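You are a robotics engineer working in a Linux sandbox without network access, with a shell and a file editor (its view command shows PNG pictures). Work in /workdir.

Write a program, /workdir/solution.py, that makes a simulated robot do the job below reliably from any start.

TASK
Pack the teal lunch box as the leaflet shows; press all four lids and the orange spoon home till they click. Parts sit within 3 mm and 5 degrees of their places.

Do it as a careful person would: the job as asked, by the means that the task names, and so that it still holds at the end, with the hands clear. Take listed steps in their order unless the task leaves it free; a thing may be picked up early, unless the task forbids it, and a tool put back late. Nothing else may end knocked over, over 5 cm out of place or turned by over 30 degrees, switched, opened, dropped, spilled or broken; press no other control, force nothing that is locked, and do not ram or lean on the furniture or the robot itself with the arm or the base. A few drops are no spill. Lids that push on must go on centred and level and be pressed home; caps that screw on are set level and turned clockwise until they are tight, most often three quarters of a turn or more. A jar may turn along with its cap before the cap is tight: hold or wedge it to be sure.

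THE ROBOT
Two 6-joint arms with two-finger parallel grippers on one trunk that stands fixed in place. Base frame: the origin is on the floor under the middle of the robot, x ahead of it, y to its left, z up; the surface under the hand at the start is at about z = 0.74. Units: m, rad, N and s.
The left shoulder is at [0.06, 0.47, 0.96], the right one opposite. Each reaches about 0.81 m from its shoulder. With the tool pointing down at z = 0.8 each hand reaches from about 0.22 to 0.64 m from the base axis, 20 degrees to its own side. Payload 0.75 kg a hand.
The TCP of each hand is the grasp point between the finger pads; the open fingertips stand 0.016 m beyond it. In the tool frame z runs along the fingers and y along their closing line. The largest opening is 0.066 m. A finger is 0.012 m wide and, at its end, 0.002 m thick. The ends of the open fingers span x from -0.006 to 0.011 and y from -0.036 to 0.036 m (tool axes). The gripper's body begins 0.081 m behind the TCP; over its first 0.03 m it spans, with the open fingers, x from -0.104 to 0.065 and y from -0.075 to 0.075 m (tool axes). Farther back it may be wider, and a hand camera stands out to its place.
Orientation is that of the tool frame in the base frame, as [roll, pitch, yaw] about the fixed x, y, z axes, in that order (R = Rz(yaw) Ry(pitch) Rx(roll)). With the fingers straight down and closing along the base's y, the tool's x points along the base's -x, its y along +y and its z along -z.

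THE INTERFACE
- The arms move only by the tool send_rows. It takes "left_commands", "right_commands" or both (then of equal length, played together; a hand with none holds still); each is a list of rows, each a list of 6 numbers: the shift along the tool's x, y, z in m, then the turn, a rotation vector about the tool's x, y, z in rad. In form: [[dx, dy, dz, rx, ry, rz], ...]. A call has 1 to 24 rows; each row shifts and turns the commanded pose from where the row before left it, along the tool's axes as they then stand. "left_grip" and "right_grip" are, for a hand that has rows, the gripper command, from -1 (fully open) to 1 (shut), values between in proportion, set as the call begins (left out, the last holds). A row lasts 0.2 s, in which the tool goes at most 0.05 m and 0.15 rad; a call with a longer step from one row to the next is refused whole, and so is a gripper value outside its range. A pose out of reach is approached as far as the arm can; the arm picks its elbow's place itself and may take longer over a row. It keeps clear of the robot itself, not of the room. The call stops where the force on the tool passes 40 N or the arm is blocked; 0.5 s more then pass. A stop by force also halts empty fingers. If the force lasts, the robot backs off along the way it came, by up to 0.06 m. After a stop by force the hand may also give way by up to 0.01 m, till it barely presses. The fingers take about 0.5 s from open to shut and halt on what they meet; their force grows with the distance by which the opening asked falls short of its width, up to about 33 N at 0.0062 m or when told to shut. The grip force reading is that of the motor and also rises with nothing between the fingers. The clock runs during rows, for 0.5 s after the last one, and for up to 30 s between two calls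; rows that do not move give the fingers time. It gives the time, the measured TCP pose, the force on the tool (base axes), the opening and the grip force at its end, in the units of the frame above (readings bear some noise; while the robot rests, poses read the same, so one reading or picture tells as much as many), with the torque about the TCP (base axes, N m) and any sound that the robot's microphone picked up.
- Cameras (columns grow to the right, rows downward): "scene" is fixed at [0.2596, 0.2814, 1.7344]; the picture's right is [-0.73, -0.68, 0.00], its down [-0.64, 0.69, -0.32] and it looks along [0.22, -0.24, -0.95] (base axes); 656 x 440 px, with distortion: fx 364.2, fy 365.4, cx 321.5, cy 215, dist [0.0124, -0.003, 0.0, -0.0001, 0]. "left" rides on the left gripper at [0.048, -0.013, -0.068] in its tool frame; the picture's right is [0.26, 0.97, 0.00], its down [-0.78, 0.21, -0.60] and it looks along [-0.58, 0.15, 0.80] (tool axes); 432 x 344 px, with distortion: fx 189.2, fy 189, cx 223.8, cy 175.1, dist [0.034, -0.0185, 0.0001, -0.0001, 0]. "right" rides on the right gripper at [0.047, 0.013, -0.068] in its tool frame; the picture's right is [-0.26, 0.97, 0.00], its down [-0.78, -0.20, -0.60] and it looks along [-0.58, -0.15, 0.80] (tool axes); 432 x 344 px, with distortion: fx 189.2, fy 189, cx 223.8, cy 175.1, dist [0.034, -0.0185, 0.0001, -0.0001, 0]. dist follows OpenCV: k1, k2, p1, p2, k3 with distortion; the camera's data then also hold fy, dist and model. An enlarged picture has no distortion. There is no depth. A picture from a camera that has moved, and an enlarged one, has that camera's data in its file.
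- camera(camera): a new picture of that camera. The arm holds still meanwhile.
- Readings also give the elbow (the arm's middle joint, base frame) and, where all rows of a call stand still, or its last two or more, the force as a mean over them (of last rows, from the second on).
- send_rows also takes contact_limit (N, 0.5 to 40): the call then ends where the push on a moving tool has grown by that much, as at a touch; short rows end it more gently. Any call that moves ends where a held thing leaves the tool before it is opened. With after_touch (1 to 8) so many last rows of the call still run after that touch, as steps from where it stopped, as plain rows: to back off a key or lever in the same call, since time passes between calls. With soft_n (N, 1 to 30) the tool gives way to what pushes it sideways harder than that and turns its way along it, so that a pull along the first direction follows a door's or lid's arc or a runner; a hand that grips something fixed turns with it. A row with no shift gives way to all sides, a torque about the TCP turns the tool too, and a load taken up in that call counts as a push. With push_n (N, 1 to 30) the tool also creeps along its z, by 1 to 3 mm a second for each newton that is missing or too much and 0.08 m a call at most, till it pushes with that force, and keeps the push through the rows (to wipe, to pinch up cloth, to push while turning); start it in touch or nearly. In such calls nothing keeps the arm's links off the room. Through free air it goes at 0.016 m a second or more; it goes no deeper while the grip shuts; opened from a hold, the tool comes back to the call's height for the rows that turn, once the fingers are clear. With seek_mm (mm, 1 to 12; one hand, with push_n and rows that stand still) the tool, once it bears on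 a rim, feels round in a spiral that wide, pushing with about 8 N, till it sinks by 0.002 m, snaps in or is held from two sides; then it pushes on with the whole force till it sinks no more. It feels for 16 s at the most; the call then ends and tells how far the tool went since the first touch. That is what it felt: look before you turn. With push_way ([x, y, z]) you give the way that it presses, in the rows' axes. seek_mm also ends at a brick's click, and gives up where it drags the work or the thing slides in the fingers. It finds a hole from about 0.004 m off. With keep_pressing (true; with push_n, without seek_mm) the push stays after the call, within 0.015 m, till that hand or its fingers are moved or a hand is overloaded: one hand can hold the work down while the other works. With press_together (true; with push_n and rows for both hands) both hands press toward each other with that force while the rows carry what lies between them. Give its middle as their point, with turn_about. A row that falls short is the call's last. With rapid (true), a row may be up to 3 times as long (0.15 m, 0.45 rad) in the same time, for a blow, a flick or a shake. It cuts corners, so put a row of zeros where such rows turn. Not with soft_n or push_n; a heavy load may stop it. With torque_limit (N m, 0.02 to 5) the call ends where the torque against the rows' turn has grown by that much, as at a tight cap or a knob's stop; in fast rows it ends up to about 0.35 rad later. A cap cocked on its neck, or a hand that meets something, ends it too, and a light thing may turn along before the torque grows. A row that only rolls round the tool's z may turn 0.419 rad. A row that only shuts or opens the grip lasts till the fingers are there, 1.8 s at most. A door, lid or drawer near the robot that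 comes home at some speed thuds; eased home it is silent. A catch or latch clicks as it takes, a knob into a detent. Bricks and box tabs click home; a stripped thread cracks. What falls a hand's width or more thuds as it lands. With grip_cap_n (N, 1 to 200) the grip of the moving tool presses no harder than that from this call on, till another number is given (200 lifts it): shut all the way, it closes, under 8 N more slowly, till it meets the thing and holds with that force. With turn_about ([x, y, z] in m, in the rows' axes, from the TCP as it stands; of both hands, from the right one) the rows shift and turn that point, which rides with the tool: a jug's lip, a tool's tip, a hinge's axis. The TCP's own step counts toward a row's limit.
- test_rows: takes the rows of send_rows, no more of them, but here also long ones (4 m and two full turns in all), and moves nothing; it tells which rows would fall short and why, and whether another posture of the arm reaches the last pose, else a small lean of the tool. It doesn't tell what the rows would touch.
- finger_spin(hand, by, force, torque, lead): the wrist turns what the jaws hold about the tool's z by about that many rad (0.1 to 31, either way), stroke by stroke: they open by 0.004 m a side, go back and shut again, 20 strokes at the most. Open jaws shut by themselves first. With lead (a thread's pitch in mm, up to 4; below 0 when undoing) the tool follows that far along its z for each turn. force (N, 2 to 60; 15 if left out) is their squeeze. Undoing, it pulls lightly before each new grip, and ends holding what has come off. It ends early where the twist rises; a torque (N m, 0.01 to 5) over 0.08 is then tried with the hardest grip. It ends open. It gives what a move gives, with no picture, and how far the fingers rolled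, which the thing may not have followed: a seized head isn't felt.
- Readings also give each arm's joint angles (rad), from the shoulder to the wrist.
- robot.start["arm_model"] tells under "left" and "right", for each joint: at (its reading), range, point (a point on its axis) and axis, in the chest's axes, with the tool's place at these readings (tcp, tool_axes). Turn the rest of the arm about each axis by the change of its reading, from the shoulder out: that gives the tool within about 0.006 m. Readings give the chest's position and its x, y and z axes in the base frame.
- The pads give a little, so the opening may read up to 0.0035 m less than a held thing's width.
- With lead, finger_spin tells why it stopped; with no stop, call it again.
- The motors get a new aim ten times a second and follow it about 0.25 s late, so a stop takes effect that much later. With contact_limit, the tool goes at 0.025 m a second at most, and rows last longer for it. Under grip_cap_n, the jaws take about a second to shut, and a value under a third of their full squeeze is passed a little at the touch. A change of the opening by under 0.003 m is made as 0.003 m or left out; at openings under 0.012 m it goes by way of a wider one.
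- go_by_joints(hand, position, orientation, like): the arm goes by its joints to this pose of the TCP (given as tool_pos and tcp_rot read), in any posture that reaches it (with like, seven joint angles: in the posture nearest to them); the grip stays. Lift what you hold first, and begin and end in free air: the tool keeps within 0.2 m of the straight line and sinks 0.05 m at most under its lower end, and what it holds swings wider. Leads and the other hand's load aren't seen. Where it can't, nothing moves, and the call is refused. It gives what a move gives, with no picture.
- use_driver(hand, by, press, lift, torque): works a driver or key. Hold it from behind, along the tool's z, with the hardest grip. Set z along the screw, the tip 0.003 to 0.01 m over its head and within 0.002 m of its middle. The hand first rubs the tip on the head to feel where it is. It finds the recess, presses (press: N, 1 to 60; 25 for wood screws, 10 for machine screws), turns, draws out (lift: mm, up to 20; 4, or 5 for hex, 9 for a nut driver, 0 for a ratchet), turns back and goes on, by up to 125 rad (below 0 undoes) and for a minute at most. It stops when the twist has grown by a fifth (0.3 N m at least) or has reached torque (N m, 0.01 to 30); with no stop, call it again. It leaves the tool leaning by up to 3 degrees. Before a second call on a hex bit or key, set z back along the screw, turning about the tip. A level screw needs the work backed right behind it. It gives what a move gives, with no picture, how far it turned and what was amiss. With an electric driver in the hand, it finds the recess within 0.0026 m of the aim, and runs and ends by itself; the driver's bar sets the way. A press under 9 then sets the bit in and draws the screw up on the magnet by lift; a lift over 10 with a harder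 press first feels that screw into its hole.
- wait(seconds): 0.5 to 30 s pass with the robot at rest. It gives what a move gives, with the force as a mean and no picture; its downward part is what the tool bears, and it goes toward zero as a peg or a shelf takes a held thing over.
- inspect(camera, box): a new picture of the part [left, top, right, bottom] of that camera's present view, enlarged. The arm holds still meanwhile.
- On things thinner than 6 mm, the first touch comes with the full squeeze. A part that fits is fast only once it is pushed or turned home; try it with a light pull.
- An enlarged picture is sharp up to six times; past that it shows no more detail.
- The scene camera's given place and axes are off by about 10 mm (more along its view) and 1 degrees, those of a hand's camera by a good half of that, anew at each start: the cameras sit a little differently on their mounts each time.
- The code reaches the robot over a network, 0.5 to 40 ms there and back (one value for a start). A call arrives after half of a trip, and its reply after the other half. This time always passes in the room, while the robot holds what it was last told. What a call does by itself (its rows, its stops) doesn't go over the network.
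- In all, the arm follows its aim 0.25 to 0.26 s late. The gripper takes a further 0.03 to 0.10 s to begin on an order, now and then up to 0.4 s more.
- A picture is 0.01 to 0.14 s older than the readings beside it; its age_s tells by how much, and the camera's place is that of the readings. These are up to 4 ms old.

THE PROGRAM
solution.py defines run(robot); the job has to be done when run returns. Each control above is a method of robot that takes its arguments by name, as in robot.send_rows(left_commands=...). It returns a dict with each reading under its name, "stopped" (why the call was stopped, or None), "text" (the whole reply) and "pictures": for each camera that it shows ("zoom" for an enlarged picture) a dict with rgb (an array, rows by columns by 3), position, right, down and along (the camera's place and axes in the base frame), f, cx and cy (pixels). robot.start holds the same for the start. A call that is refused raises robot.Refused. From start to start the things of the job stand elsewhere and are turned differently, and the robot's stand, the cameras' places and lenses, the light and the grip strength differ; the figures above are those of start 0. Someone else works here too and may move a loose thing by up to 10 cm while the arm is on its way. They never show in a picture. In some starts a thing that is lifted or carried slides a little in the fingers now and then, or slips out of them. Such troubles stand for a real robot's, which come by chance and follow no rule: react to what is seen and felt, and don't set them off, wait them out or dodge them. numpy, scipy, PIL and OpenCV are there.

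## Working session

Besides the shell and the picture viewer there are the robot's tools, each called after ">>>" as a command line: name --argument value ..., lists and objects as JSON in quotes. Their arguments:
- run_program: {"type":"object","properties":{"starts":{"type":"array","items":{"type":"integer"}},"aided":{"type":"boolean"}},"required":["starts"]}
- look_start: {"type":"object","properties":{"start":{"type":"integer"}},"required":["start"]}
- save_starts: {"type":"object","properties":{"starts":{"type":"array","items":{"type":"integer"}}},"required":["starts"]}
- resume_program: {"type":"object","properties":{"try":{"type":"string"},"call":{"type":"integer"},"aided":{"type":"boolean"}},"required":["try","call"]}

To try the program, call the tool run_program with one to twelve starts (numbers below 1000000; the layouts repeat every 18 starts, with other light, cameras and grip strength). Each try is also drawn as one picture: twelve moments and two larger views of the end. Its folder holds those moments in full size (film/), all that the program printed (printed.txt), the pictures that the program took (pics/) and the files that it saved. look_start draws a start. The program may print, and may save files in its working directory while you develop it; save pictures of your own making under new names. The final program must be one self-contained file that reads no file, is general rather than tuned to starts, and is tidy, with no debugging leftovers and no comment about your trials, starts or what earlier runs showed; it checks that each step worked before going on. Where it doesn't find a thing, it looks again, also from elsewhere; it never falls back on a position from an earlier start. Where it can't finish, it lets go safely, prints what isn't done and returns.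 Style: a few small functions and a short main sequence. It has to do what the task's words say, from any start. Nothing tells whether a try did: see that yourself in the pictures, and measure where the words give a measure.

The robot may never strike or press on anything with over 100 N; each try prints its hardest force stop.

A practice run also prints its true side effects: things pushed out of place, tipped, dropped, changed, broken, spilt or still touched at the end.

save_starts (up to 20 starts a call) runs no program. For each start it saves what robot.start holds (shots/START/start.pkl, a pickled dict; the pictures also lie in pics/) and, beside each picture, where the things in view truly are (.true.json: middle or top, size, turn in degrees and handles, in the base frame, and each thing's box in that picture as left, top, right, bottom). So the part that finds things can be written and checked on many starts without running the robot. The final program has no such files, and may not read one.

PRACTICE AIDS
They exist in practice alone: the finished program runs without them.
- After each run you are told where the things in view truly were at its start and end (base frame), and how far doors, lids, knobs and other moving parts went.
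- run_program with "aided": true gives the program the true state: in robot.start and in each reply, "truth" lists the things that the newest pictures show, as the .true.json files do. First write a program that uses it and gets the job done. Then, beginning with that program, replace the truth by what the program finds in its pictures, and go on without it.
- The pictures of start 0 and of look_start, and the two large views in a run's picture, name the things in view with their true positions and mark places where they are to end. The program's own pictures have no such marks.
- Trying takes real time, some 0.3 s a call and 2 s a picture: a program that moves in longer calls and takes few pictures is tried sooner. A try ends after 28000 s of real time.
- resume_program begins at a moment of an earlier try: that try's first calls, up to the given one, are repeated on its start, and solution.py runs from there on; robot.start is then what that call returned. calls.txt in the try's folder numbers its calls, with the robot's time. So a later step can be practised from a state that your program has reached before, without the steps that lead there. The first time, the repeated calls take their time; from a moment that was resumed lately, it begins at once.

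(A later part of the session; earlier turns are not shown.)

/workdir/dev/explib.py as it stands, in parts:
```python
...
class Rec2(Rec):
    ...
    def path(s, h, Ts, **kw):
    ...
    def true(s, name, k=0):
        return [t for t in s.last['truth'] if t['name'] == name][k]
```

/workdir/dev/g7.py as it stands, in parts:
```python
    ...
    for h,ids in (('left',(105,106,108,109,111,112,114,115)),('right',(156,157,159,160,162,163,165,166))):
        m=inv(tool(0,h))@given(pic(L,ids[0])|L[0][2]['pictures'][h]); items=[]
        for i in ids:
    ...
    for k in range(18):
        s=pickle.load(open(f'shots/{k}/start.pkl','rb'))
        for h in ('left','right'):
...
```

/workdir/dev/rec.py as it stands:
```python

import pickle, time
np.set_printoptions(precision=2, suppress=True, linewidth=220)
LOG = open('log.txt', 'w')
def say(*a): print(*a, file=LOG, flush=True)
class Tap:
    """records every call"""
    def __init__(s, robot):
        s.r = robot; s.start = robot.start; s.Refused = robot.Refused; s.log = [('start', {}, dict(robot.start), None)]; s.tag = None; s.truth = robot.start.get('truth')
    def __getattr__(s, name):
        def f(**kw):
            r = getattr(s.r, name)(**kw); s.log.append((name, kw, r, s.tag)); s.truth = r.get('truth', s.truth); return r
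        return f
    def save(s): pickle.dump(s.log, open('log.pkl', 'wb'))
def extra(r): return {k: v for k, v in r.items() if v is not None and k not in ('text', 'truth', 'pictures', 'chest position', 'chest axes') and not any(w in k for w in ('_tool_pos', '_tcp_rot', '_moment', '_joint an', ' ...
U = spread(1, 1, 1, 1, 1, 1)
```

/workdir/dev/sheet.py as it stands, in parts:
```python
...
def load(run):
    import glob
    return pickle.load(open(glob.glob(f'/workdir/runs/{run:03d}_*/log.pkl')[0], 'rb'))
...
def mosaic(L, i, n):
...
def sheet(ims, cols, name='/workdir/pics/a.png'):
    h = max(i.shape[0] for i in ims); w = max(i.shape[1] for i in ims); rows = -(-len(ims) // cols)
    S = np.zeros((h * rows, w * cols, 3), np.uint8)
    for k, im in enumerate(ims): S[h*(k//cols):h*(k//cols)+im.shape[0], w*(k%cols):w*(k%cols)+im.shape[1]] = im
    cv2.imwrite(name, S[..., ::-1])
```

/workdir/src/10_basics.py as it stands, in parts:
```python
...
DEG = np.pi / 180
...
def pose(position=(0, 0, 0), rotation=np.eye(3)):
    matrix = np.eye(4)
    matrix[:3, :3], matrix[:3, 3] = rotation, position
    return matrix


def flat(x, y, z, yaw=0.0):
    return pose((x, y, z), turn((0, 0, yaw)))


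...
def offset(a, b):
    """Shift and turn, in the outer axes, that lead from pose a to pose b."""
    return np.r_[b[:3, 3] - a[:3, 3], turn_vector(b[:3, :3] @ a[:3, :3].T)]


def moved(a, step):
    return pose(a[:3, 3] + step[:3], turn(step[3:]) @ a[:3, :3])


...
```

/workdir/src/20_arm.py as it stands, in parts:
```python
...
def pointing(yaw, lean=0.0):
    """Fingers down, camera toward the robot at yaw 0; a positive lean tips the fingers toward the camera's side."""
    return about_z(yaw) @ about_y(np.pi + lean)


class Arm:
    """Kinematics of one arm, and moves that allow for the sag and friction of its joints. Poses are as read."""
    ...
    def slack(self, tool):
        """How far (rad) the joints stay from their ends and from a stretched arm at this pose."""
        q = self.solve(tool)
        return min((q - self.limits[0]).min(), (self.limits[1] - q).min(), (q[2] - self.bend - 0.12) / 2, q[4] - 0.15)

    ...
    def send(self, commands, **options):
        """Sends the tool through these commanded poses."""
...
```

View /workdir/start0/pics/000_scene.png

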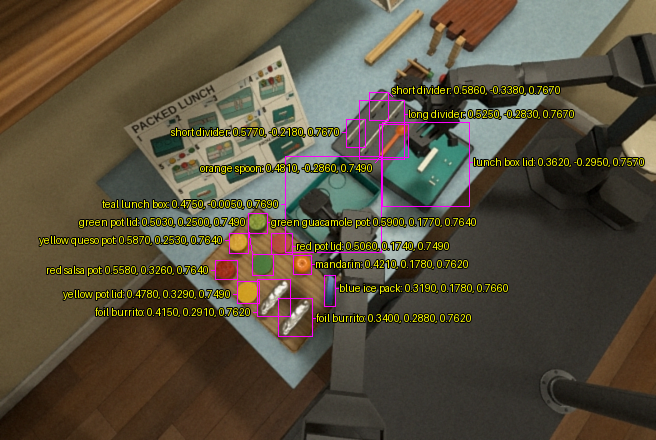

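```bash
cd /workdir; ls shots/0/pics shots/0; python3 -c "
import json
t=json.load(open('shots/0/pics/000_scene.true.json'))
print(type(t))
for x in (t if isinstance(t,list) else t['things']): print(x)
"; ls runs/006_start12 runs/006_start12/film; cat runs/006_start12/calls.txt | head -5
```

```text
shots/0:
pics
start.pkl

shots/0/pics:
000_left.json
000_left.png
000_left.true.json
000_right.json
000_right.png
000_right.true.json
000_scene.json
000_scene.png
000_scene.true.json
<class 'dict'>
{'name': 'teal lunch box', 'centre': [0.475, -0.005, 0.769], 'size': [0.228, 0.158, 0.058], 'yaw': -90.0, 'tilt': 0, 'foot_top_z': [0.74, 0.798], 'box': [285, 156, 381, 252]}
{'name': 'long divider', 'centre': [0.525, -0.283, 0.767], 'size': [0.221, 0.007, 0.046], 'yaw': -85.0, 'tilt': 0, 'foot_top_z': [0.744, 0.79], 'box': [359, 100, 404, 159]}
{'name': 'short divider', 'centre': [0.577, -0.218, 0.767], 'size': [0.086, 0.003, 0.046], 'yaw': -85.0, 'tilt': 0, 'foot_top_z': [0.744, 0.79], 'box': [346, 119, 365, 147]}
{'name': 'short divider', 'centre': [0.586, -0.338, 0.767], 'size': [0.086, 0.003, 0.046], 'yaw': -85.0, 'tilt': 0, 'foot_top_z': [0.744, 0.79], 'box': [369, 92, 388, 120]}
{'name': 'green guacamole pot', 'centre': [0.59, 0.177, 0.764], 'size': [0.05, 0.05, 0.04], 'yaw': 2.0, 'tilt': 0, 'foot_top_z': [0.744, 0.784], 'box': [248, 213, 267, 233]}
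{'name': 'red salsa pot', 'centre': [0.558, 0.326, 0.764], 'size': [0.05, 0.05, 0.04], 'yaw': 115.0, 'tilt': 0, 'foot_top_z': [0.744, 0.784], 'box': [215, 260, 237, 279]}
{'name': 'yellow queso pot', 'centre': [0.587, 0.253, 0.764], 'size': [0.05, 0.05, 0.04], 'yaw': 2.0, 'tilt': 0, 'foot_top_z': [0.744, 0.784], 'box': [229, 233, 248, 253]}
{'name': 'foil burrito', 'centre': [0.415, 0.291, 0.762], 'size': [0.104, 0.036, 0.036], 'yaw': -88.0, 'tilt': 0, 'foot_top_z': [0.744, 0.78], 'box': [257, 279, 290, 316]}
{'name': 'foil burrito', 'centre': [0.34, 0.288, 0.762], 'size': [0.104, 0.036, 0.036], 'yaw': -88.0, 'tilt': 0, 'foot_top_z': [0.744, 0.78], 'box': [278, 298, 312, 336]}
{'name': 'blue ice pack', 'centre': [0.319, 0.178, 0.766], 'size': [0.072, 0.02, 0.045], 'yaw': 125.0, 'tilt': 0, 'foot_top_z': [0.744, 0.789], 'box': [324, 275, 335, 306]}
{'name': 'mandarin', 'centre': [0.421, 0.178, 0.762], 'size': [0.05, 0.05, 0.037], 'yaw': 2.0, 'tilt': 0, 'foot_top_z': [0.744, 0.781], 'box': [293, 255, 311, 274]}
{'name': 'green pot lid', 'centre': [0.503, 0.25, 0.749], 'size': [0.057, 0.057, 0.011], 'yaw': 2.0, 'tilt': 0, 'foot_top_z': [0.744, 0.755], 'box': [252, 254, 273, 275]}
{'name': 'red pot lid', 'centre': [0.506, 0.174, 0.749], 'size': [0.057, 0.057, 0.011], 'yaw': 2.0, 'tilt': 0, 'foot_top_z': [0.744, 0.755], 'box': [271, 233, 292, 254]}
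{'name': 'yellow pot lid', 'centre': [0.478, 0.329, 0.749], 'size': [0.057, 0.057, 0.011], 'yaw': -84.0, 'tilt': 0, 'foot_top_z': [0.744, 0.755], 'box': [237, 281, 259, 303]}
{'name': 'lunch box lid', 'centre': [0.362, -0.295, 0.757], 'size': [0.232, 0.162, 0.027], 'yaw': -85.0, 'tilt': 0, 'foot_top_z': [0.744, 0.771], 'box': [382, 122, 469, 206]}
{'name': 'orange spoon', 'centre': [0.481, -0.286, 0.749], 'size': [0.133, 0.032, 0.011], 'yaw': -85.0, 'tilt': 0, 'foot_top_z': [0.744, 0.755], 'box': [379, 124, 408, 157]}
runs/006_start12:
calls.txt
film
film.png
log.pkl
log.txt
pics
printed.txt
solution.py

runs/006_start12/film:
00_0s.png
01_11s.png
02_22s.png
03_33s.png
04_45s.png
05_58s.png
06_64s.png
07_75s.png
08_88s.png
09_98s.png
10_109s.png
11_118s.png
1 1.8 s send_rows
2 5.3 s send_rows
3 5.3 s inspect
4 6.0 s send_rows
5 6.0 s inspect
```

```bash
cd /workdir; cat > dev/e4.py <<'EOF'
def main(R):
    l, r = Arm(R, 'left'), Arm(R, 'right')
    tr = {t['name']: t for t in R.start['truth']} if isinstance(R.start['truth'], list) else R.start['truth']
    say(tr.keys())
    def go(a, T, **k):
        if a.slack(T) < 0.04: say('skip', T[:3, 3], a.slack(T)); return False
        q0 = a.q; a.go(T, **k); R.log[-1] = R.log[-1][:3] + (dict(side=a.side, cmd=a.command.copy(), goal=T, q0=q0),); return True
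    def P(p, yaw, lean=0): return pose(p, pointing(yaw * DEG, lean * DEG))
    def shot(a, box=(0, 0, 432, 344)): R.inspect(camera=a.side, box=[int(b) for b in box])
    def tiles(a, n):
        say('tiles', len(R.log), n); shot(a)
        for i in range(n):
            for j in range(n): shot(a, (432 * j / n, 344 * i / n, 432 * (j + 1) / n, 344 * (i + 1) / n))
    bx = np.array(tr['teal lunch box']['centre']); y0 = bx[1]
    go(r, P((0.32, -0.33, 0.95), 0))
    first = abs(y0 - 0.045) < 0.01
    if first:
        go(l, P((0.45, 0.15, 0.97), -20, -20)); go(l, P((0.58, 0.12, 0.93), -15, -25)); tiles(l, 4)
        go(l, P((0.47, 0.30, 0.92), 0, -10))
        go(l, P((0.50, 0.30, 0.83), 0, -15)); tiles(l, 3)
        go(l, P((0.50, 0.30, 0.90), 0, 20)); go(l, P((0.50, 0.30, 0.85), 0, 30)); tiles(l, 3)
        go(l, P((0.40, 0.25, 0.90), 0, 0)); go(l, P((0.36, 0.20, 0.84), 45, -15)); tiles(l, 3)
        go(l, P((0.36, 0.30, 0.92), 0, 0)); go(l, P((0.36, 0.30, 0.86), -180, 30)); tiles(l, 3)
        go(l, P((0.36, 0.30, 0.92), -90, 0))
    g = np.array([bx[0] - 0.02, y0 + 0.1125, 0.79])
    go(l, P(g + [0, 0, 0.08], 0)); shot(l); go(l, P(g, 0), speed=0.1); shot(l)
    l.send([l.command] * 5, left_grip=1); say(extra(l.reply)); shot(l); say([t for t in R.truth if 'teal' in t['name']])
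    go(l, P(g + [-0.11, 0, 0], 0), speed=0.08); say(extra(l.reply), offset(l.command, l.read) / U); shot(l); say([t for t in R.truth if 'teal' in t['name']])
    c = bx + [-0.11, 0, 0]; T0 = l.read.copy()
    for a in (-20, -40, -60):
        go(l, flat(c[0], c[1], 0, a * DEG) @ flat(-c[0], -c[1], 0) @ T0, speed=0.08); say(extra(l.reply), offset(l.command, l.read) / U)
    shot(l); say([t for t in R.truth if 'teal' in t['name']])
    l.send([l.command] * 4, left_grip=0)
    go(l, moved(l.read, np.array([0, 0, .1, 0, 0, 0]))); shot(l)
EOF
cat src/10_basics.py src/20_arm.py dev/rec.py dev/e4.py > solution.py; python3 -c "
import json
t=json.load(open('shots/12/pics/000_scene.true.json'))
for x in t['things']: print(x['name'],x['centre'],x['yaw'])
"
```

```text
teal lunch box [0.475, 0.045, 0.769] -90.0
long divider [0.502, -0.233, 0.767] -87.0
short divider [0.555, -0.17, 0.767] -87.0
short divider [0.562, -0.289, 0.767] -87.0
green guacamole pot [0.576, 0.226, 0.764] 0.0
red salsa pot [0.577, 0.378, 0.764] 0.0
yellow queso pot [0.576, 0.302, 0.764] 0.0
foil burrito [0.424, 0.341, 0.762] -83.0
foil burrito [0.312, 0.321, 0.762] 120.0
blue ice pack [0.321, 0.236, 0.766] 0.0
mandarin [0.408, 0.235, 0.762] 0.0
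green pot lid [0.492, 0.303, 0.749] 0.0
red pot lid [0.492, 0.227, 0.749] 0.0
yellow pot lid [0.493, 0.379, 0.749] 0.0
lunch box lid [0.339, -0.243, 0.757] -87.0
orange spoon [0.458, -0.236, 0.749] -87.0
```

>>> run_program --starts '[12,0]' --aided true

```text
start 12: the program crashed; ended at 0 s after 0 calls; force stops 0; side effects: none; picture: runs/007_start12/film.png
truly, at the start (base frame, m): teal lunch box middle [0.475, 0.045, 0.769], turned -90.0 degrees; long divider middle [0.502, -0.233, 0.767], turned -87.0 degrees; short divider middle [0.555, -0.17, 0.767], turned -87.0 degrees; short divider middle [0.562, -0.289, 0.767], turned -87.0 degrees; green guacamole pot middle [0.576, 0.226, 0.764], turned 0.0 degrees; red salsa pot middle [0.577, 0.378, 0.764], turned 0.0 degrees; yellow queso pot middle [0.576, 0.302, 0.764], turned 0.0 degrees; foil burrito middle [0.424, 0.341, 0.762], turned -83.0 degrees; foil burrito middle [0.312, 0.321, 0.762], turned 120.0 degrees; blue ice pack middle [0.321, 0.236, 0.766], turned 0.0 degrees; mandarin middle [0.408, 0.235, 0.762], turned 0.0 degrees; green pot lid middle [0.492, 0.303, 0.749], turned 0.0 degrees; red pot lid middle [0.492, 0.227, 0.749], turned 0.0 degrees; yellow pot lid middle [0.493, 0.379, 0.749], turned 0.0 degrees; lunch box lid middle [0.339, -0.243, 0.757], turned -87.0 degrees; orange spoon middle [0.458, -0.236, 0.749], turned -87.0 degrees
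truly, at the end (base frame, m): teal lunch box middle [0.475, 0.045, 0.769], turned -90.0 degrees; long divider middle [0.502, -0.233, 0.767], turned -87.0 degrees; short divider middle [0.555, -0.17, 0.767], turned -87.0 degrees; short divider middle [0.562, -0.289, 0.767], turned -87.0 degrees; green guacamole pot middle [0.576, 0.226, 0.764], turned 0.0 degrees; red salsa pot middle [0.577, 0.378, 0.764], turned 0.0 degrees; yellow queso pot middle [0.576, 0.302, 0.764], turned 0.0 degrees; foil burrito middle [0.424, 0.341, 0.762], turned -83.0 degrees; foil burrito middle [0.312, 0.321, 0.762], turned 120.0 degrees; blue ice pack middle [0.321, 0.236, 0.766], turned 0.0 degrees; mandarin middle [0.408, 0.235, 0.762], turned 0.0 degrees; green pot lid middle [0.492, 0.303, 0.749], turned 0.0 degrees; red pot lid middle [0.492, 0.227, 0.749], turned 0.0 degrees; yellow pot lid middle [0.493, 0.379, 0.749], turned 0.0 degrees; lunch box lid middle [0.339, -0.243, 0.757], turned -87.0 degrees; orange spoon middle [0.458, -0.236, 0.749], turned -87.0 degrees
Traceback (most recent call last):
KeyError: 'run'

start 0: the program crashed; ended at 0 s after 0 calls; force stops 0; side effects: none; picture: runs/007_start0/film.png
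truly, at the start (base frame, m): teal lunch box middle [0.475, -0.005, 0.769], turned -90.0 degrees; long divider middle [0.525, -0.283, 0.767], turned -85.0 degrees; short divider middle [0.577, -0.218, 0.767], turned -85.0 degrees; short divider middle [0.586, -0.338, 0.767], turned -85.0 degrees; green guacamole pot middle [0.59, 0.177, 0.764], turned 2.0 degrees; red salsa pot middle [0.558, 0.326, 0.764], turned 115.0 degrees; yellow queso pot middle [0.587, 0.253, 0.764], turned 2.0 degrees; foil burrito middle [0.415, 0.291, 0.762], turned -88.0 degrees; foil burrito middle [0.34, 0.288, 0.762], turned -88.0 degrees; blue ice pack middle [0.319, 0.178, 0.766], turned 125.0 degrees; mandarin middle [0.421, 0.178, 0.762], turned 2.0 degrees; green pot lid middle [0.503, 0.25, 0.749], turned 2.0 degrees; red pot lid middle [0.506, 0.174, 0.749], turned 2.0 degrees; yellow pot lid middle [0.478, 0.329, 0.749], turned -84.0 degrees; lunch box lid middle [0.362, -0.295, 0.757], turned -85.0 degrees; orange spoon middle [0.481, -0.286, 0.749], turned -85.0 degrees
truly, at the end (base frame, m): teal lunch box middle [0.475, -0.005, 0.769], turned -90.0 degrees; long divider middle [0.525, -0.283, 0.767], turned -85.0 degrees; short divider middle [0.577, -0.218, 0.767], turned -85.0 degrees; short divider middle [0.586, -0.338, 0.767], turned -85.0 degrees; green guacamole pot middle [0.59, 0.177, 0.764], turned 2.0 degrees; red salsa pot middle [0.558, 0.326, 0.764], turned 115.0 degrees; yellow queso pot middle [0.587, 0.253, 0.764], turned 2.0 degrees; foil burrito middle [0.415, 0.291, 0.762], turned -88.0 degrees; foil burrito middle [0.34, 0.288, 0.762], turned -88.0 degrees; blue ice pack middle [0.319, 0.178, 0.766], turned 125.0 degrees; mandarin middle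 [0.421, 0.178, 0.762], turned 2.0 degrees; green pot lid middle [0.503, 0.25, 0.749], turned 2.0 degrees; red pot lid middle [0.506, 0.174, 0.749], turned 2.0 degrees; yellow pot lid middle [0.478, 0.329, 0.749], turned -84.0 degrees; lunch box lid middle [0.362, -0.295, 0.757], turned -85.0 degrees; orange spoon middle [0.481, -0.286, 0.749], turned -85.0 degrees
Traceback (most recent call last):
KeyError: 'run'
```

```bash
cd /workdir; ls -la --time-style=full-iso runs/00[78]*/log.*  runs/00[78]*/solution.py; cat runs/00[78]*/log.txt | cut -c1-330
```

```text
-rw-r--r-- 1 agent agent    0 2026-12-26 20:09:20.665422141 +0000 runs/007_start0/log.txt
-rw-r--r-- 1 agent agent 9719 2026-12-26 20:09:19.705422182 +0000 runs/007_start0/solution.py
-rw-r--r-- 1 agent agent    0 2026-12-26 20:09:20.665422141 +0000 runs/007_start12/log.txt
-rw-r--r-- 1 agent agent 9719 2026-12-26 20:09:19.684985770 +0000 runs/007_start12/solution.py
```

```bash
cd /workdir; cat >> dev/rec.py <<'EOF'

def run(robot):
    R = Tap(robot)
    try: main(R)
    finally: R.save()
EOF
cat src/10_basics.py src/20_arm.py dev/rec.py dev/e4.py > solution.py
```

```text
(no output)
```

>>> run_program --starts '[12]' --aided true

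```text
start 12: the program ran to its end; ended at 49 s after 85 calls; force stops 0; side effects: none; picture: runs/008_start12/film.png
truly, at the start (base frame, m): teal lunch box middle [0.475, 0.045, 0.769], turned -90.0 degrees; long divider middle [0.502, -0.233, 0.767], turned -87.0 degrees; short divider middle [0.555, -0.17, 0.767], turned -87.0 degrees; short divider middle [0.562, -0.289, 0.767], turned -87.0 degrees; green guacamole pot middle [0.576, 0.226, 0.764], turned 0.0 degrees; red salsa pot middle [0.577, 0.378, 0.764], turned 0.0 degrees; yellow queso pot middle [0.576, 0.302, 0.764], turned 0.0 degrees; foil burrito middle [0.424, 0.341, 0.762], turned -83.0 degrees; foil burrito middle [0.312, 0.321, 0.762], turned 120.0 degrees; blue ice pack middle [0.321, 0.236, 0.766], turned 0.0 degrees; mandarin middle [0.408, 0.235, 0.762], turned 0.0 degrees; green pot lid middle [0.492, 0.303, 0.749], turned 0.0 degrees; red pot lid middle [0.492, 0.227, 0.749], turned 0.0 degrees; yellow pot lid middle [0.493, 0.379, 0.749], turned 0.0 degrees; lunch box lid middle [0.339, -0.243, 0.757], turned -87.0 degrees; orange spoon middle [0.458, -0.236, 0.749], turned -87.0 degrees
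truly, at the end (base frame, m): teal lunch box middle [0.371, 0.04, 0.769], turned -147.0 degrees; long divider middle [0.502, -0.233, 0.767], turned -87.0 degrees; short divider middle [0.555, -0.17, 0.767], turned -87.0 degrees; short divider middle [0.562, -0.289, 0.767], turned -87.0 degrees; green guacamole pot middle [0.576, 0.226, 0.764], turned 0.0 degrees; red salsa pot middle [0.577, 0.378, 0.764], turned 0.0 degrees; yellow queso pot middle [0.576, 0.302, 0.764], turned 0.0 degrees; foil burrito middle [0.424, 0.341, 0.762], turned -83.0 degrees; foil burrito middle [0.312, 0.321, 0.762], turned 120.0 degrees; blue ice pack middle [0.321, 0.236, 0.766], turned 0.0 degrees; mandarin middle [0.408, 0.235, 0.762], turned 0.0 degrees; green pot lid middle [0.492, 0.303, 0.749], turned 0.0 degrees; red pot lid middle [0.492, 0.227, 0.749], turned 0.0 degrees; yellow pot lid middle [0.493, 0.379, 0.749], turned 0.0 degrees; lunch box lid middle [0.339, -0.243, 0.757], turned -87.0 degrees; orange spoon middle [0.458, -0.236, 0.749], turned -87.0 degrees
```

```bash
cd /workdir; cat runs/008*/log.txt | cut -c1-330
```

```text
dict_keys(['teal lunch box', 'long divider', 'short divider', 'green guacamole pot', 'red salsa pot', 'yellow queso pot', 'foil burrito', 'blue ice pack', 'mandarin', 'green pot lid', 'red pot lid', 'yellow pot lid', 'lunch box lid', 'orange spoon'])
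tiles 4 4
tiles 23 3
tiles 35 3
tiles 47 3
tiles 60 3
{'time': 40.0, 'left_force': [-0.2, -0.8, 4.4], 'left_mean force': [0.27, -0.73, 3.39], 'left_grip_width': 0.0025, 'left_grip_force': 31.0, 'right_force': [0.6, -0.5, 0.1], 'right_mean force': [0.4, 0.56, -0.12], 'right_grip_width': 0.0659, 'right_grip_force': 0.1}
[{'name': 'teal lunch box', 'centre': [0.475, 0.045, 0.769], 'size': [0.228, 0.158, 0.058], 'yaw': -90.0, 'tilt': 0, 'foot_top_z': [0.74, 0.798]}]
{'time': 42.0, 'left_force': [3.9, -2.6, -3.0], 'left_grip_width': 0.0025, 'left_grip_force': 30.5, 'right_force': [1.1, -0.2, -0.3], 'right_grip_width': 0.0659, 'right_grip_force': 0.0} [ 3.38 -0.24 -5.58  0.44  0.41  0.8 ]
[{'name': 'teal lunch box', 'centre': [0.369, 0.045, 0.77], 'size': [0.228, 0.158, 0.058], 'yaw': -88.0, 'tilt': 0, 'foot_top_z': [0.74, 0.8]}]
{'time': 43.3, 'left_force': [-2.2, 2.4, -0.4], 'left_grip_width': 0.0025, 'left_grip_force': 31.0, 'right_force': [0.3, 0.5, 0.2], 'right_grip_width': 0.0659, 'right_grip_force': 0.0} [-0.85 -0.07  1.35  0.05  0.01  0.61]
{'time': 44.6, 'left_force': [-3.2, 1.5, 0.3], 'left_grip_width': 0.0025, 'left_grip_force': 31.2, 'right_force': [0.7, 0.7, 0.0], 'right_grip_width': 0.0659, 'right_grip_force': 0.1} [-0.33  0.13  1.31 -0.13  0.21  1.05]
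{'time': 46.1, 'left_force': [-2.1, 3.4, 1.0], 'left_grip_width': 0.0025, 'left_grip_force': 30.5, 'right_force': [0.0, 0.5, -0.2], 'right_grip_width': 0.0659, 'right_grip_force': 0.1} [ 3.76  2.9   1.38 -0.31 -0.06  1.33]
[{'name': 'teal lunch box', 'centre': [0.371, 0.04, 0.77], 'size': [0.228, 0.158, 0.058], 'yaw': -147.0, 'tilt': 0, 'foot_top_z': [0.74, 0.8]}]
```

```bash
cd /workdir; cat > /tmp/a.py <<'EOF'
import sys; sys.path.insert(0,'/workdir/dev')
from v import *
L=load(8)
m=mosaic(L,4,4); cv2.imwrite('pics/a.png',m['rgb'][...,::-1]); print(m['rgb'].shape)
for k,i in enumerate((23,35,47,60)):
    m=mosaic(L,i,3); cv2.imwrite(f'pics/b{k}.png',(255*(m['rgb'][...,::-1]/255)**.75).astype(np.uint8))
EOF
python3 /tmp/a.py
```

```text
(1399, 1757, 3)
```

View /workdir/pics/a.png

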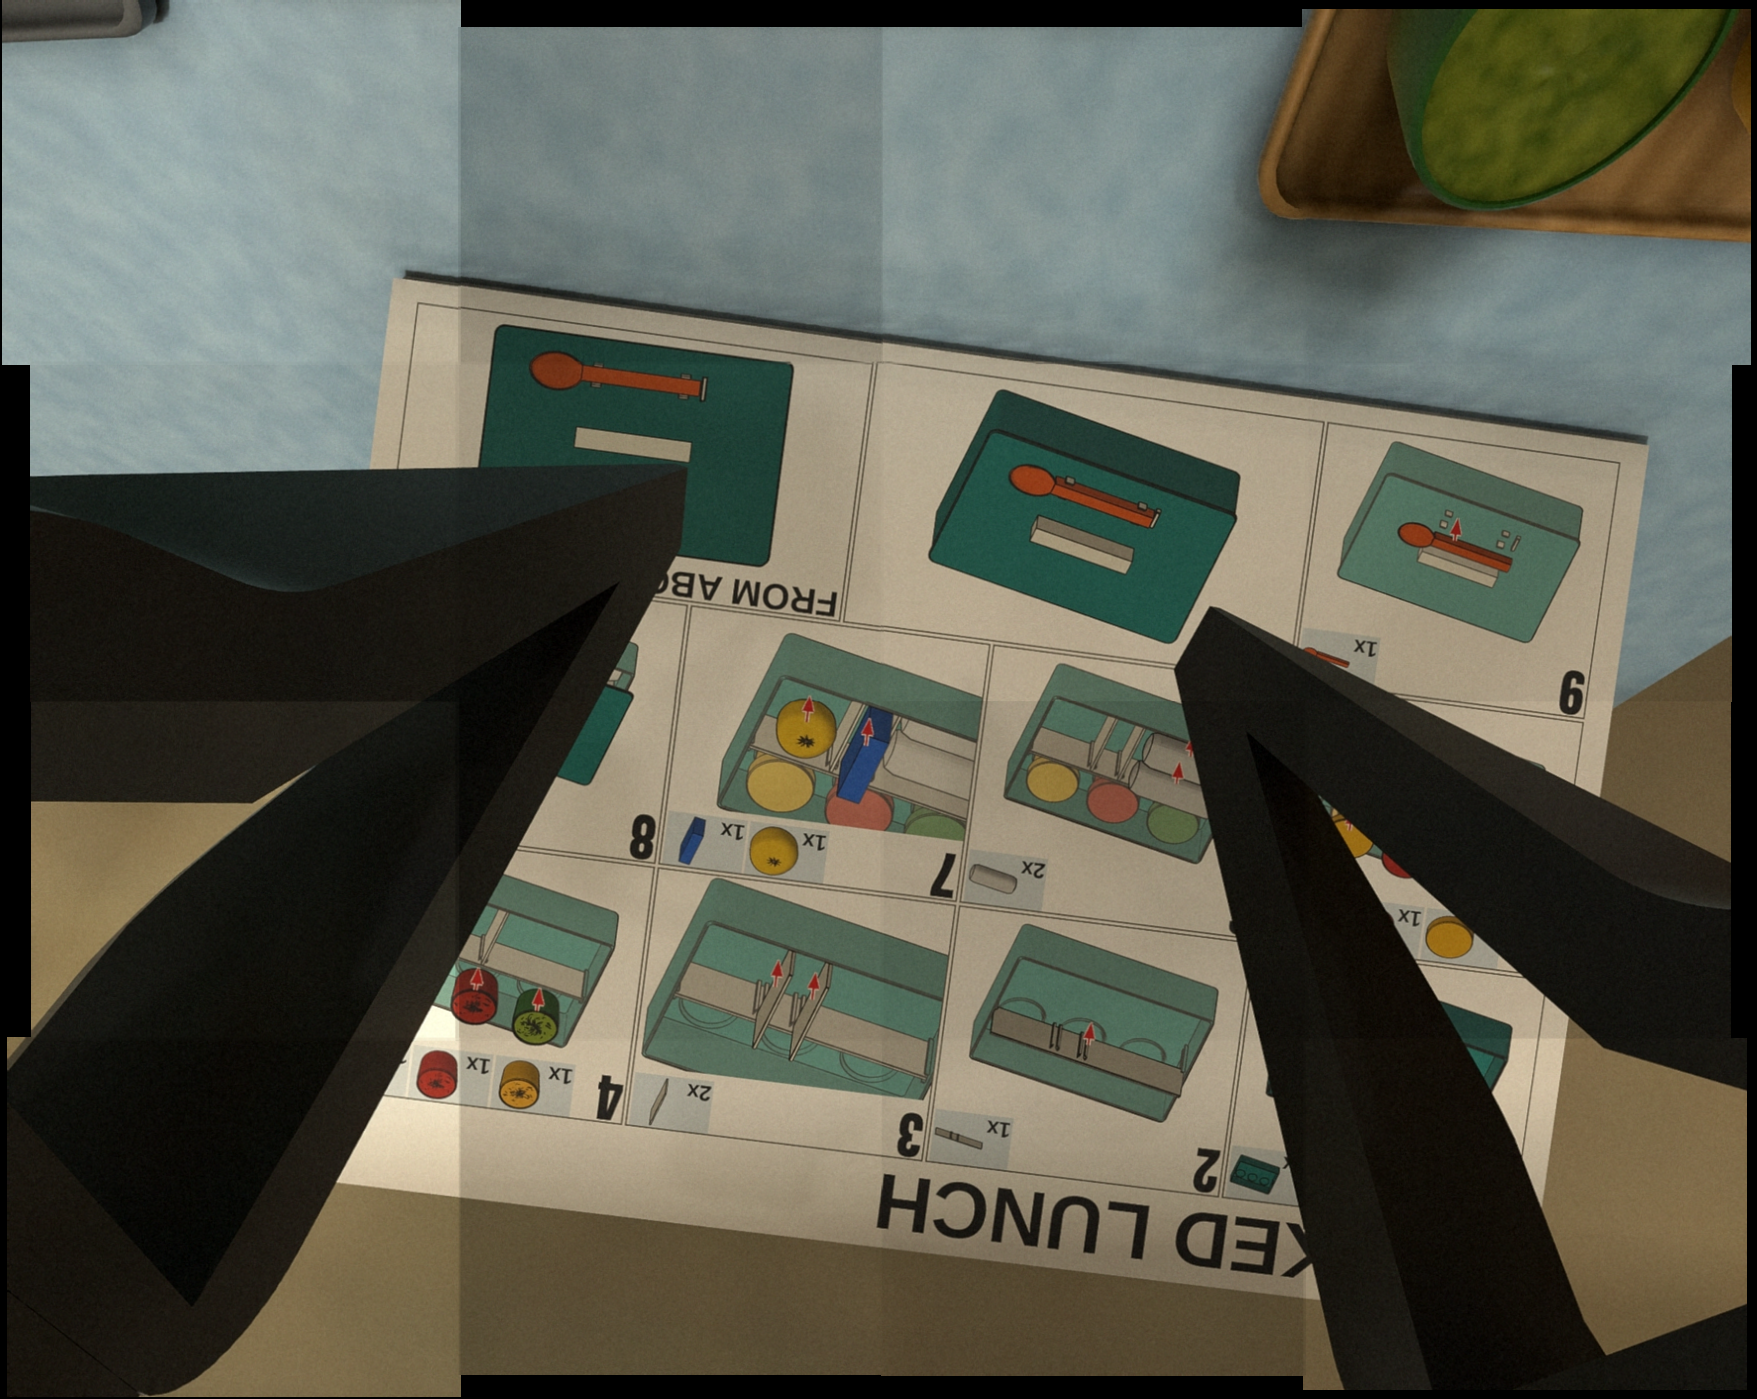

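View /workdir/pics/b0.png

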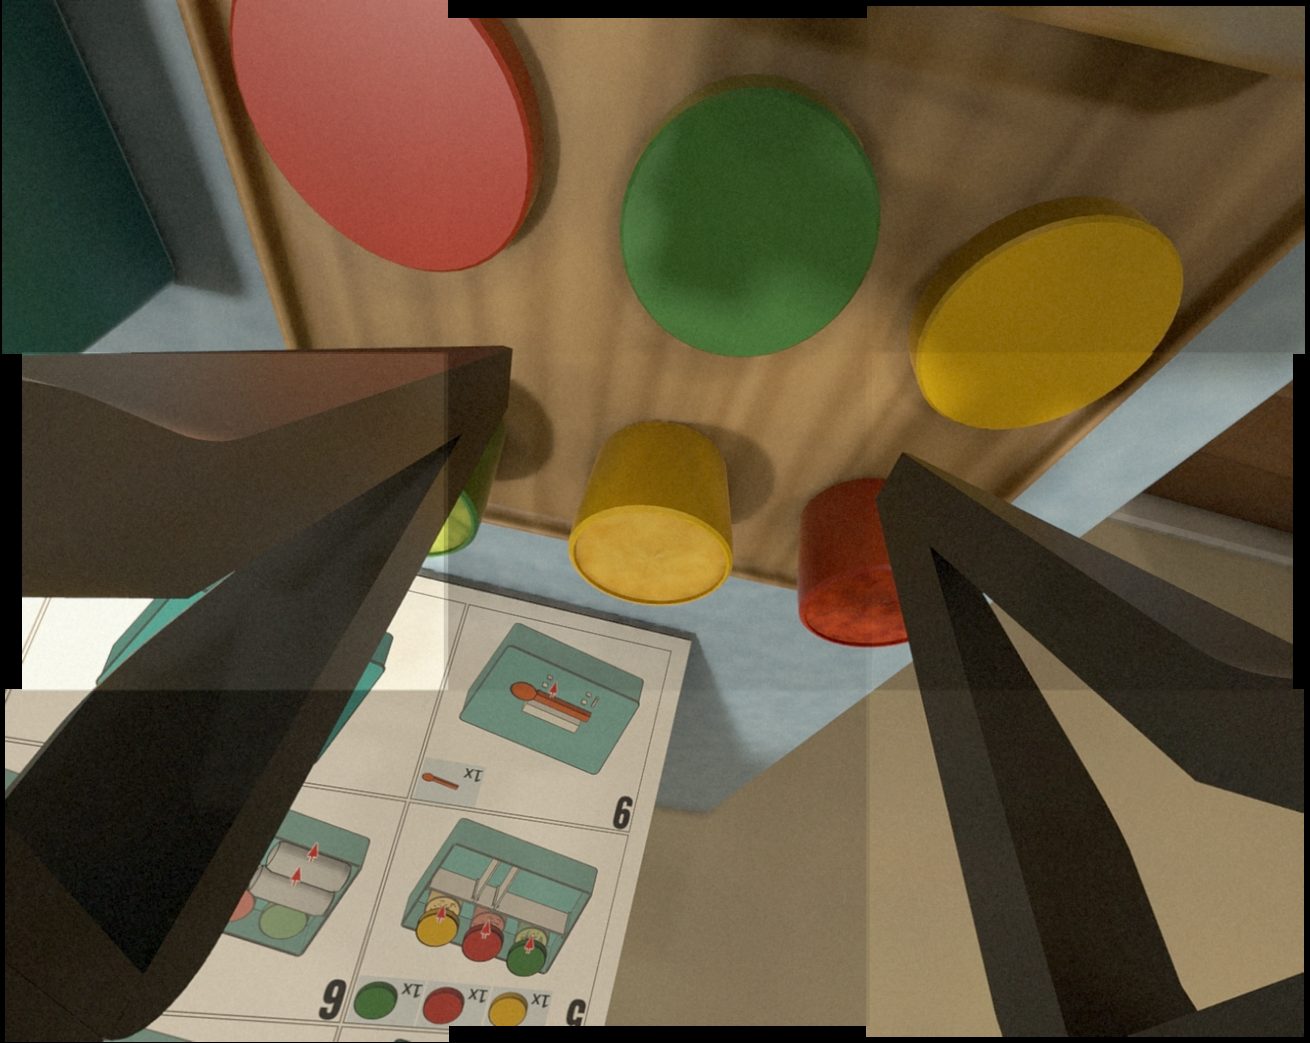

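View /workdir/pics/b2.png

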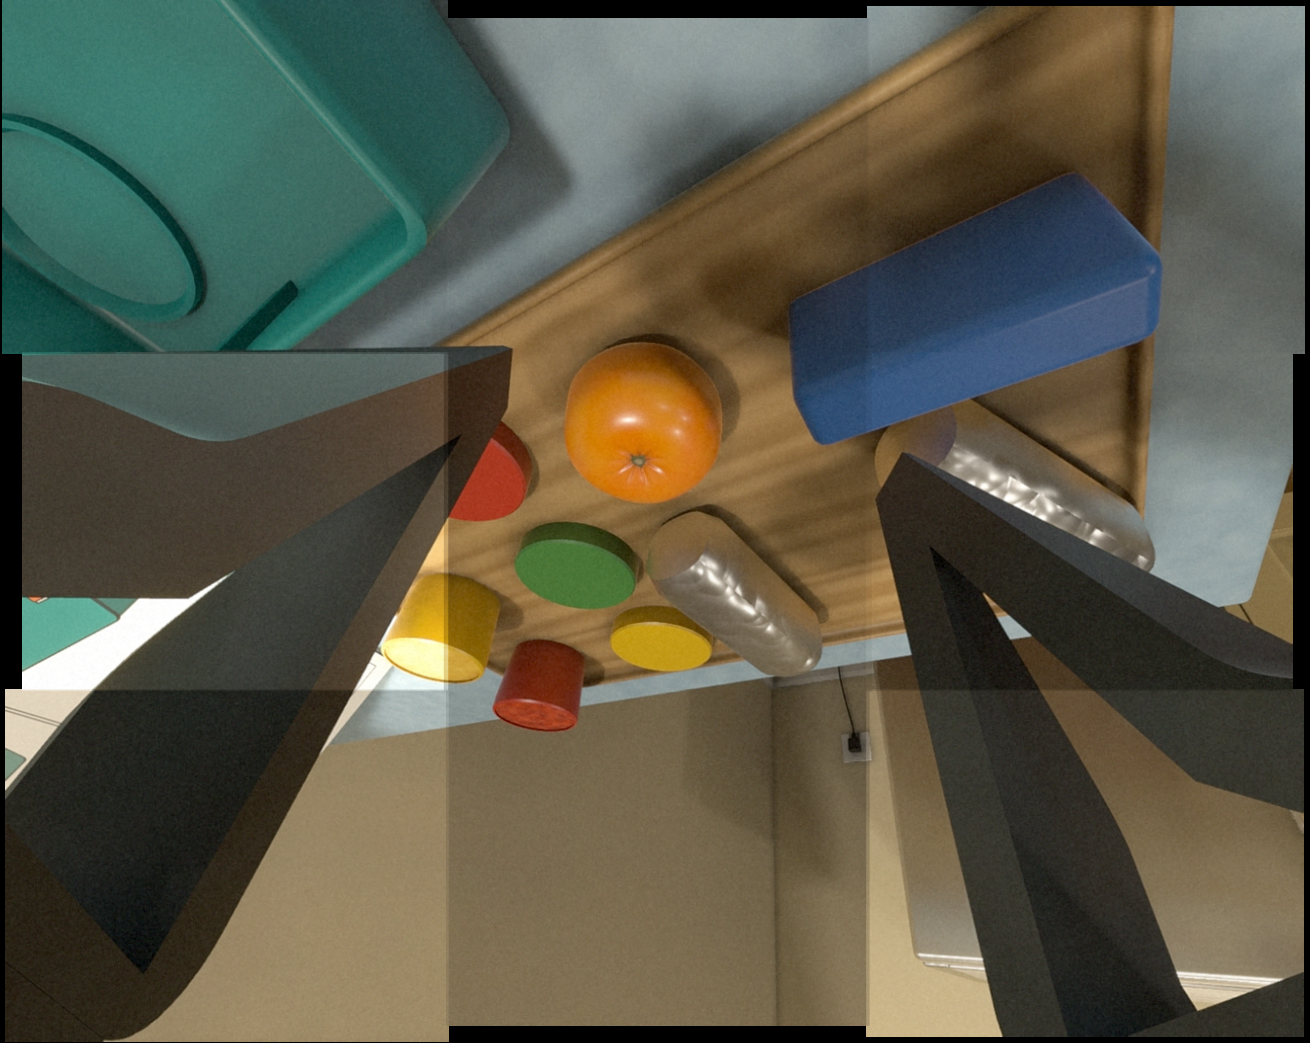

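View /workdir/pics/b3.png

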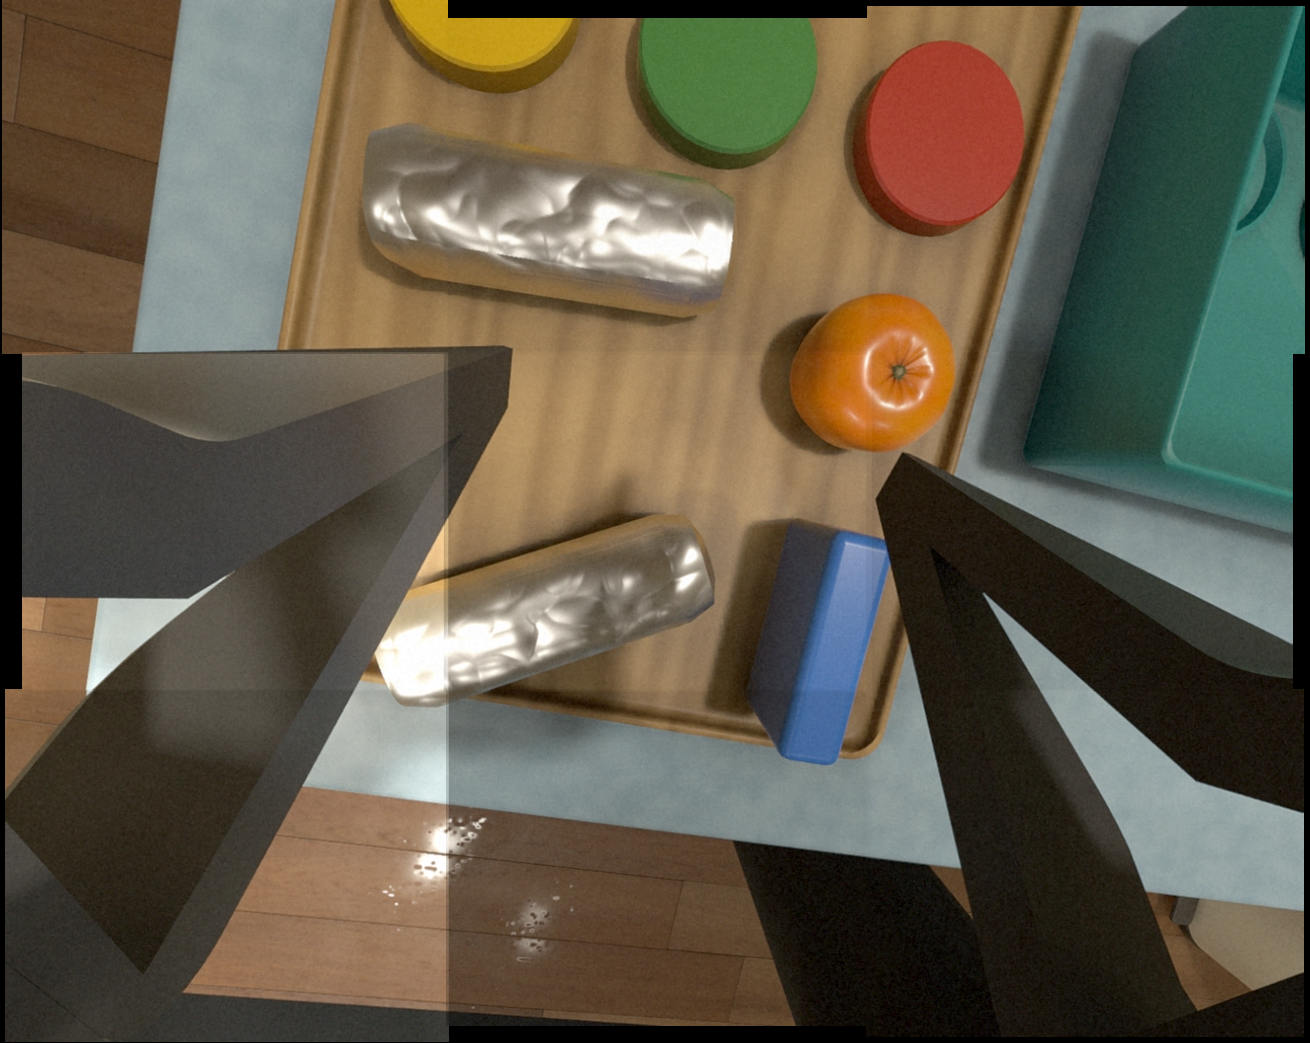

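```bash
cd /workdir; cat > /tmp/a.py <<'EOF'
import sys; sys.path.insert(0,'/workdir/dev')
from v import *
import json
ims=[]
for k in range(18):
    s=pickle.load(open(f'shots/{k}/start.pkl','rb')); p=s['pictures']['scene']
    t=json.load(open(f'shots/{k}/pics/000_scene.true.json'))['things']; b=np.array([x['box'] for x in t]); c=(b[:,:2].min(0)+b[:,2:].max(0))/2; r=(b[:,2:].max(0)-b[:,:2].min(0)).max()/2+15
    M=np.array([[150/r,0,150-150/r*c[0]],[0,150/r,150-150/r*c[1]]]); im=cv2.warpAffine(p['rgb'],M,(300,300),flags=cv2.INTER_AREA); cv2.putText(im,str(k),(2,14),0,.5,(255,255,0)); ims.append(im)
sheet(ims,6)
EOF
python3 /tmp/a.py
```

```text
Traceback (most recent call last):
  File "/tmp/a.py", line 7, in <module>
    t=json.load(open(f'shots/{k}/pics/000_scene.true.json'))['things']; b=np.array([x['box'] for x in t]); c=(b[:,:2].min(0)+b[:,2:].max(0))/2; r=(b[:,2:].max(0)-b[:,:2].min(0)).max()/2+15
                                                                                    ~^^^^^^^
KeyError: 'box'
```

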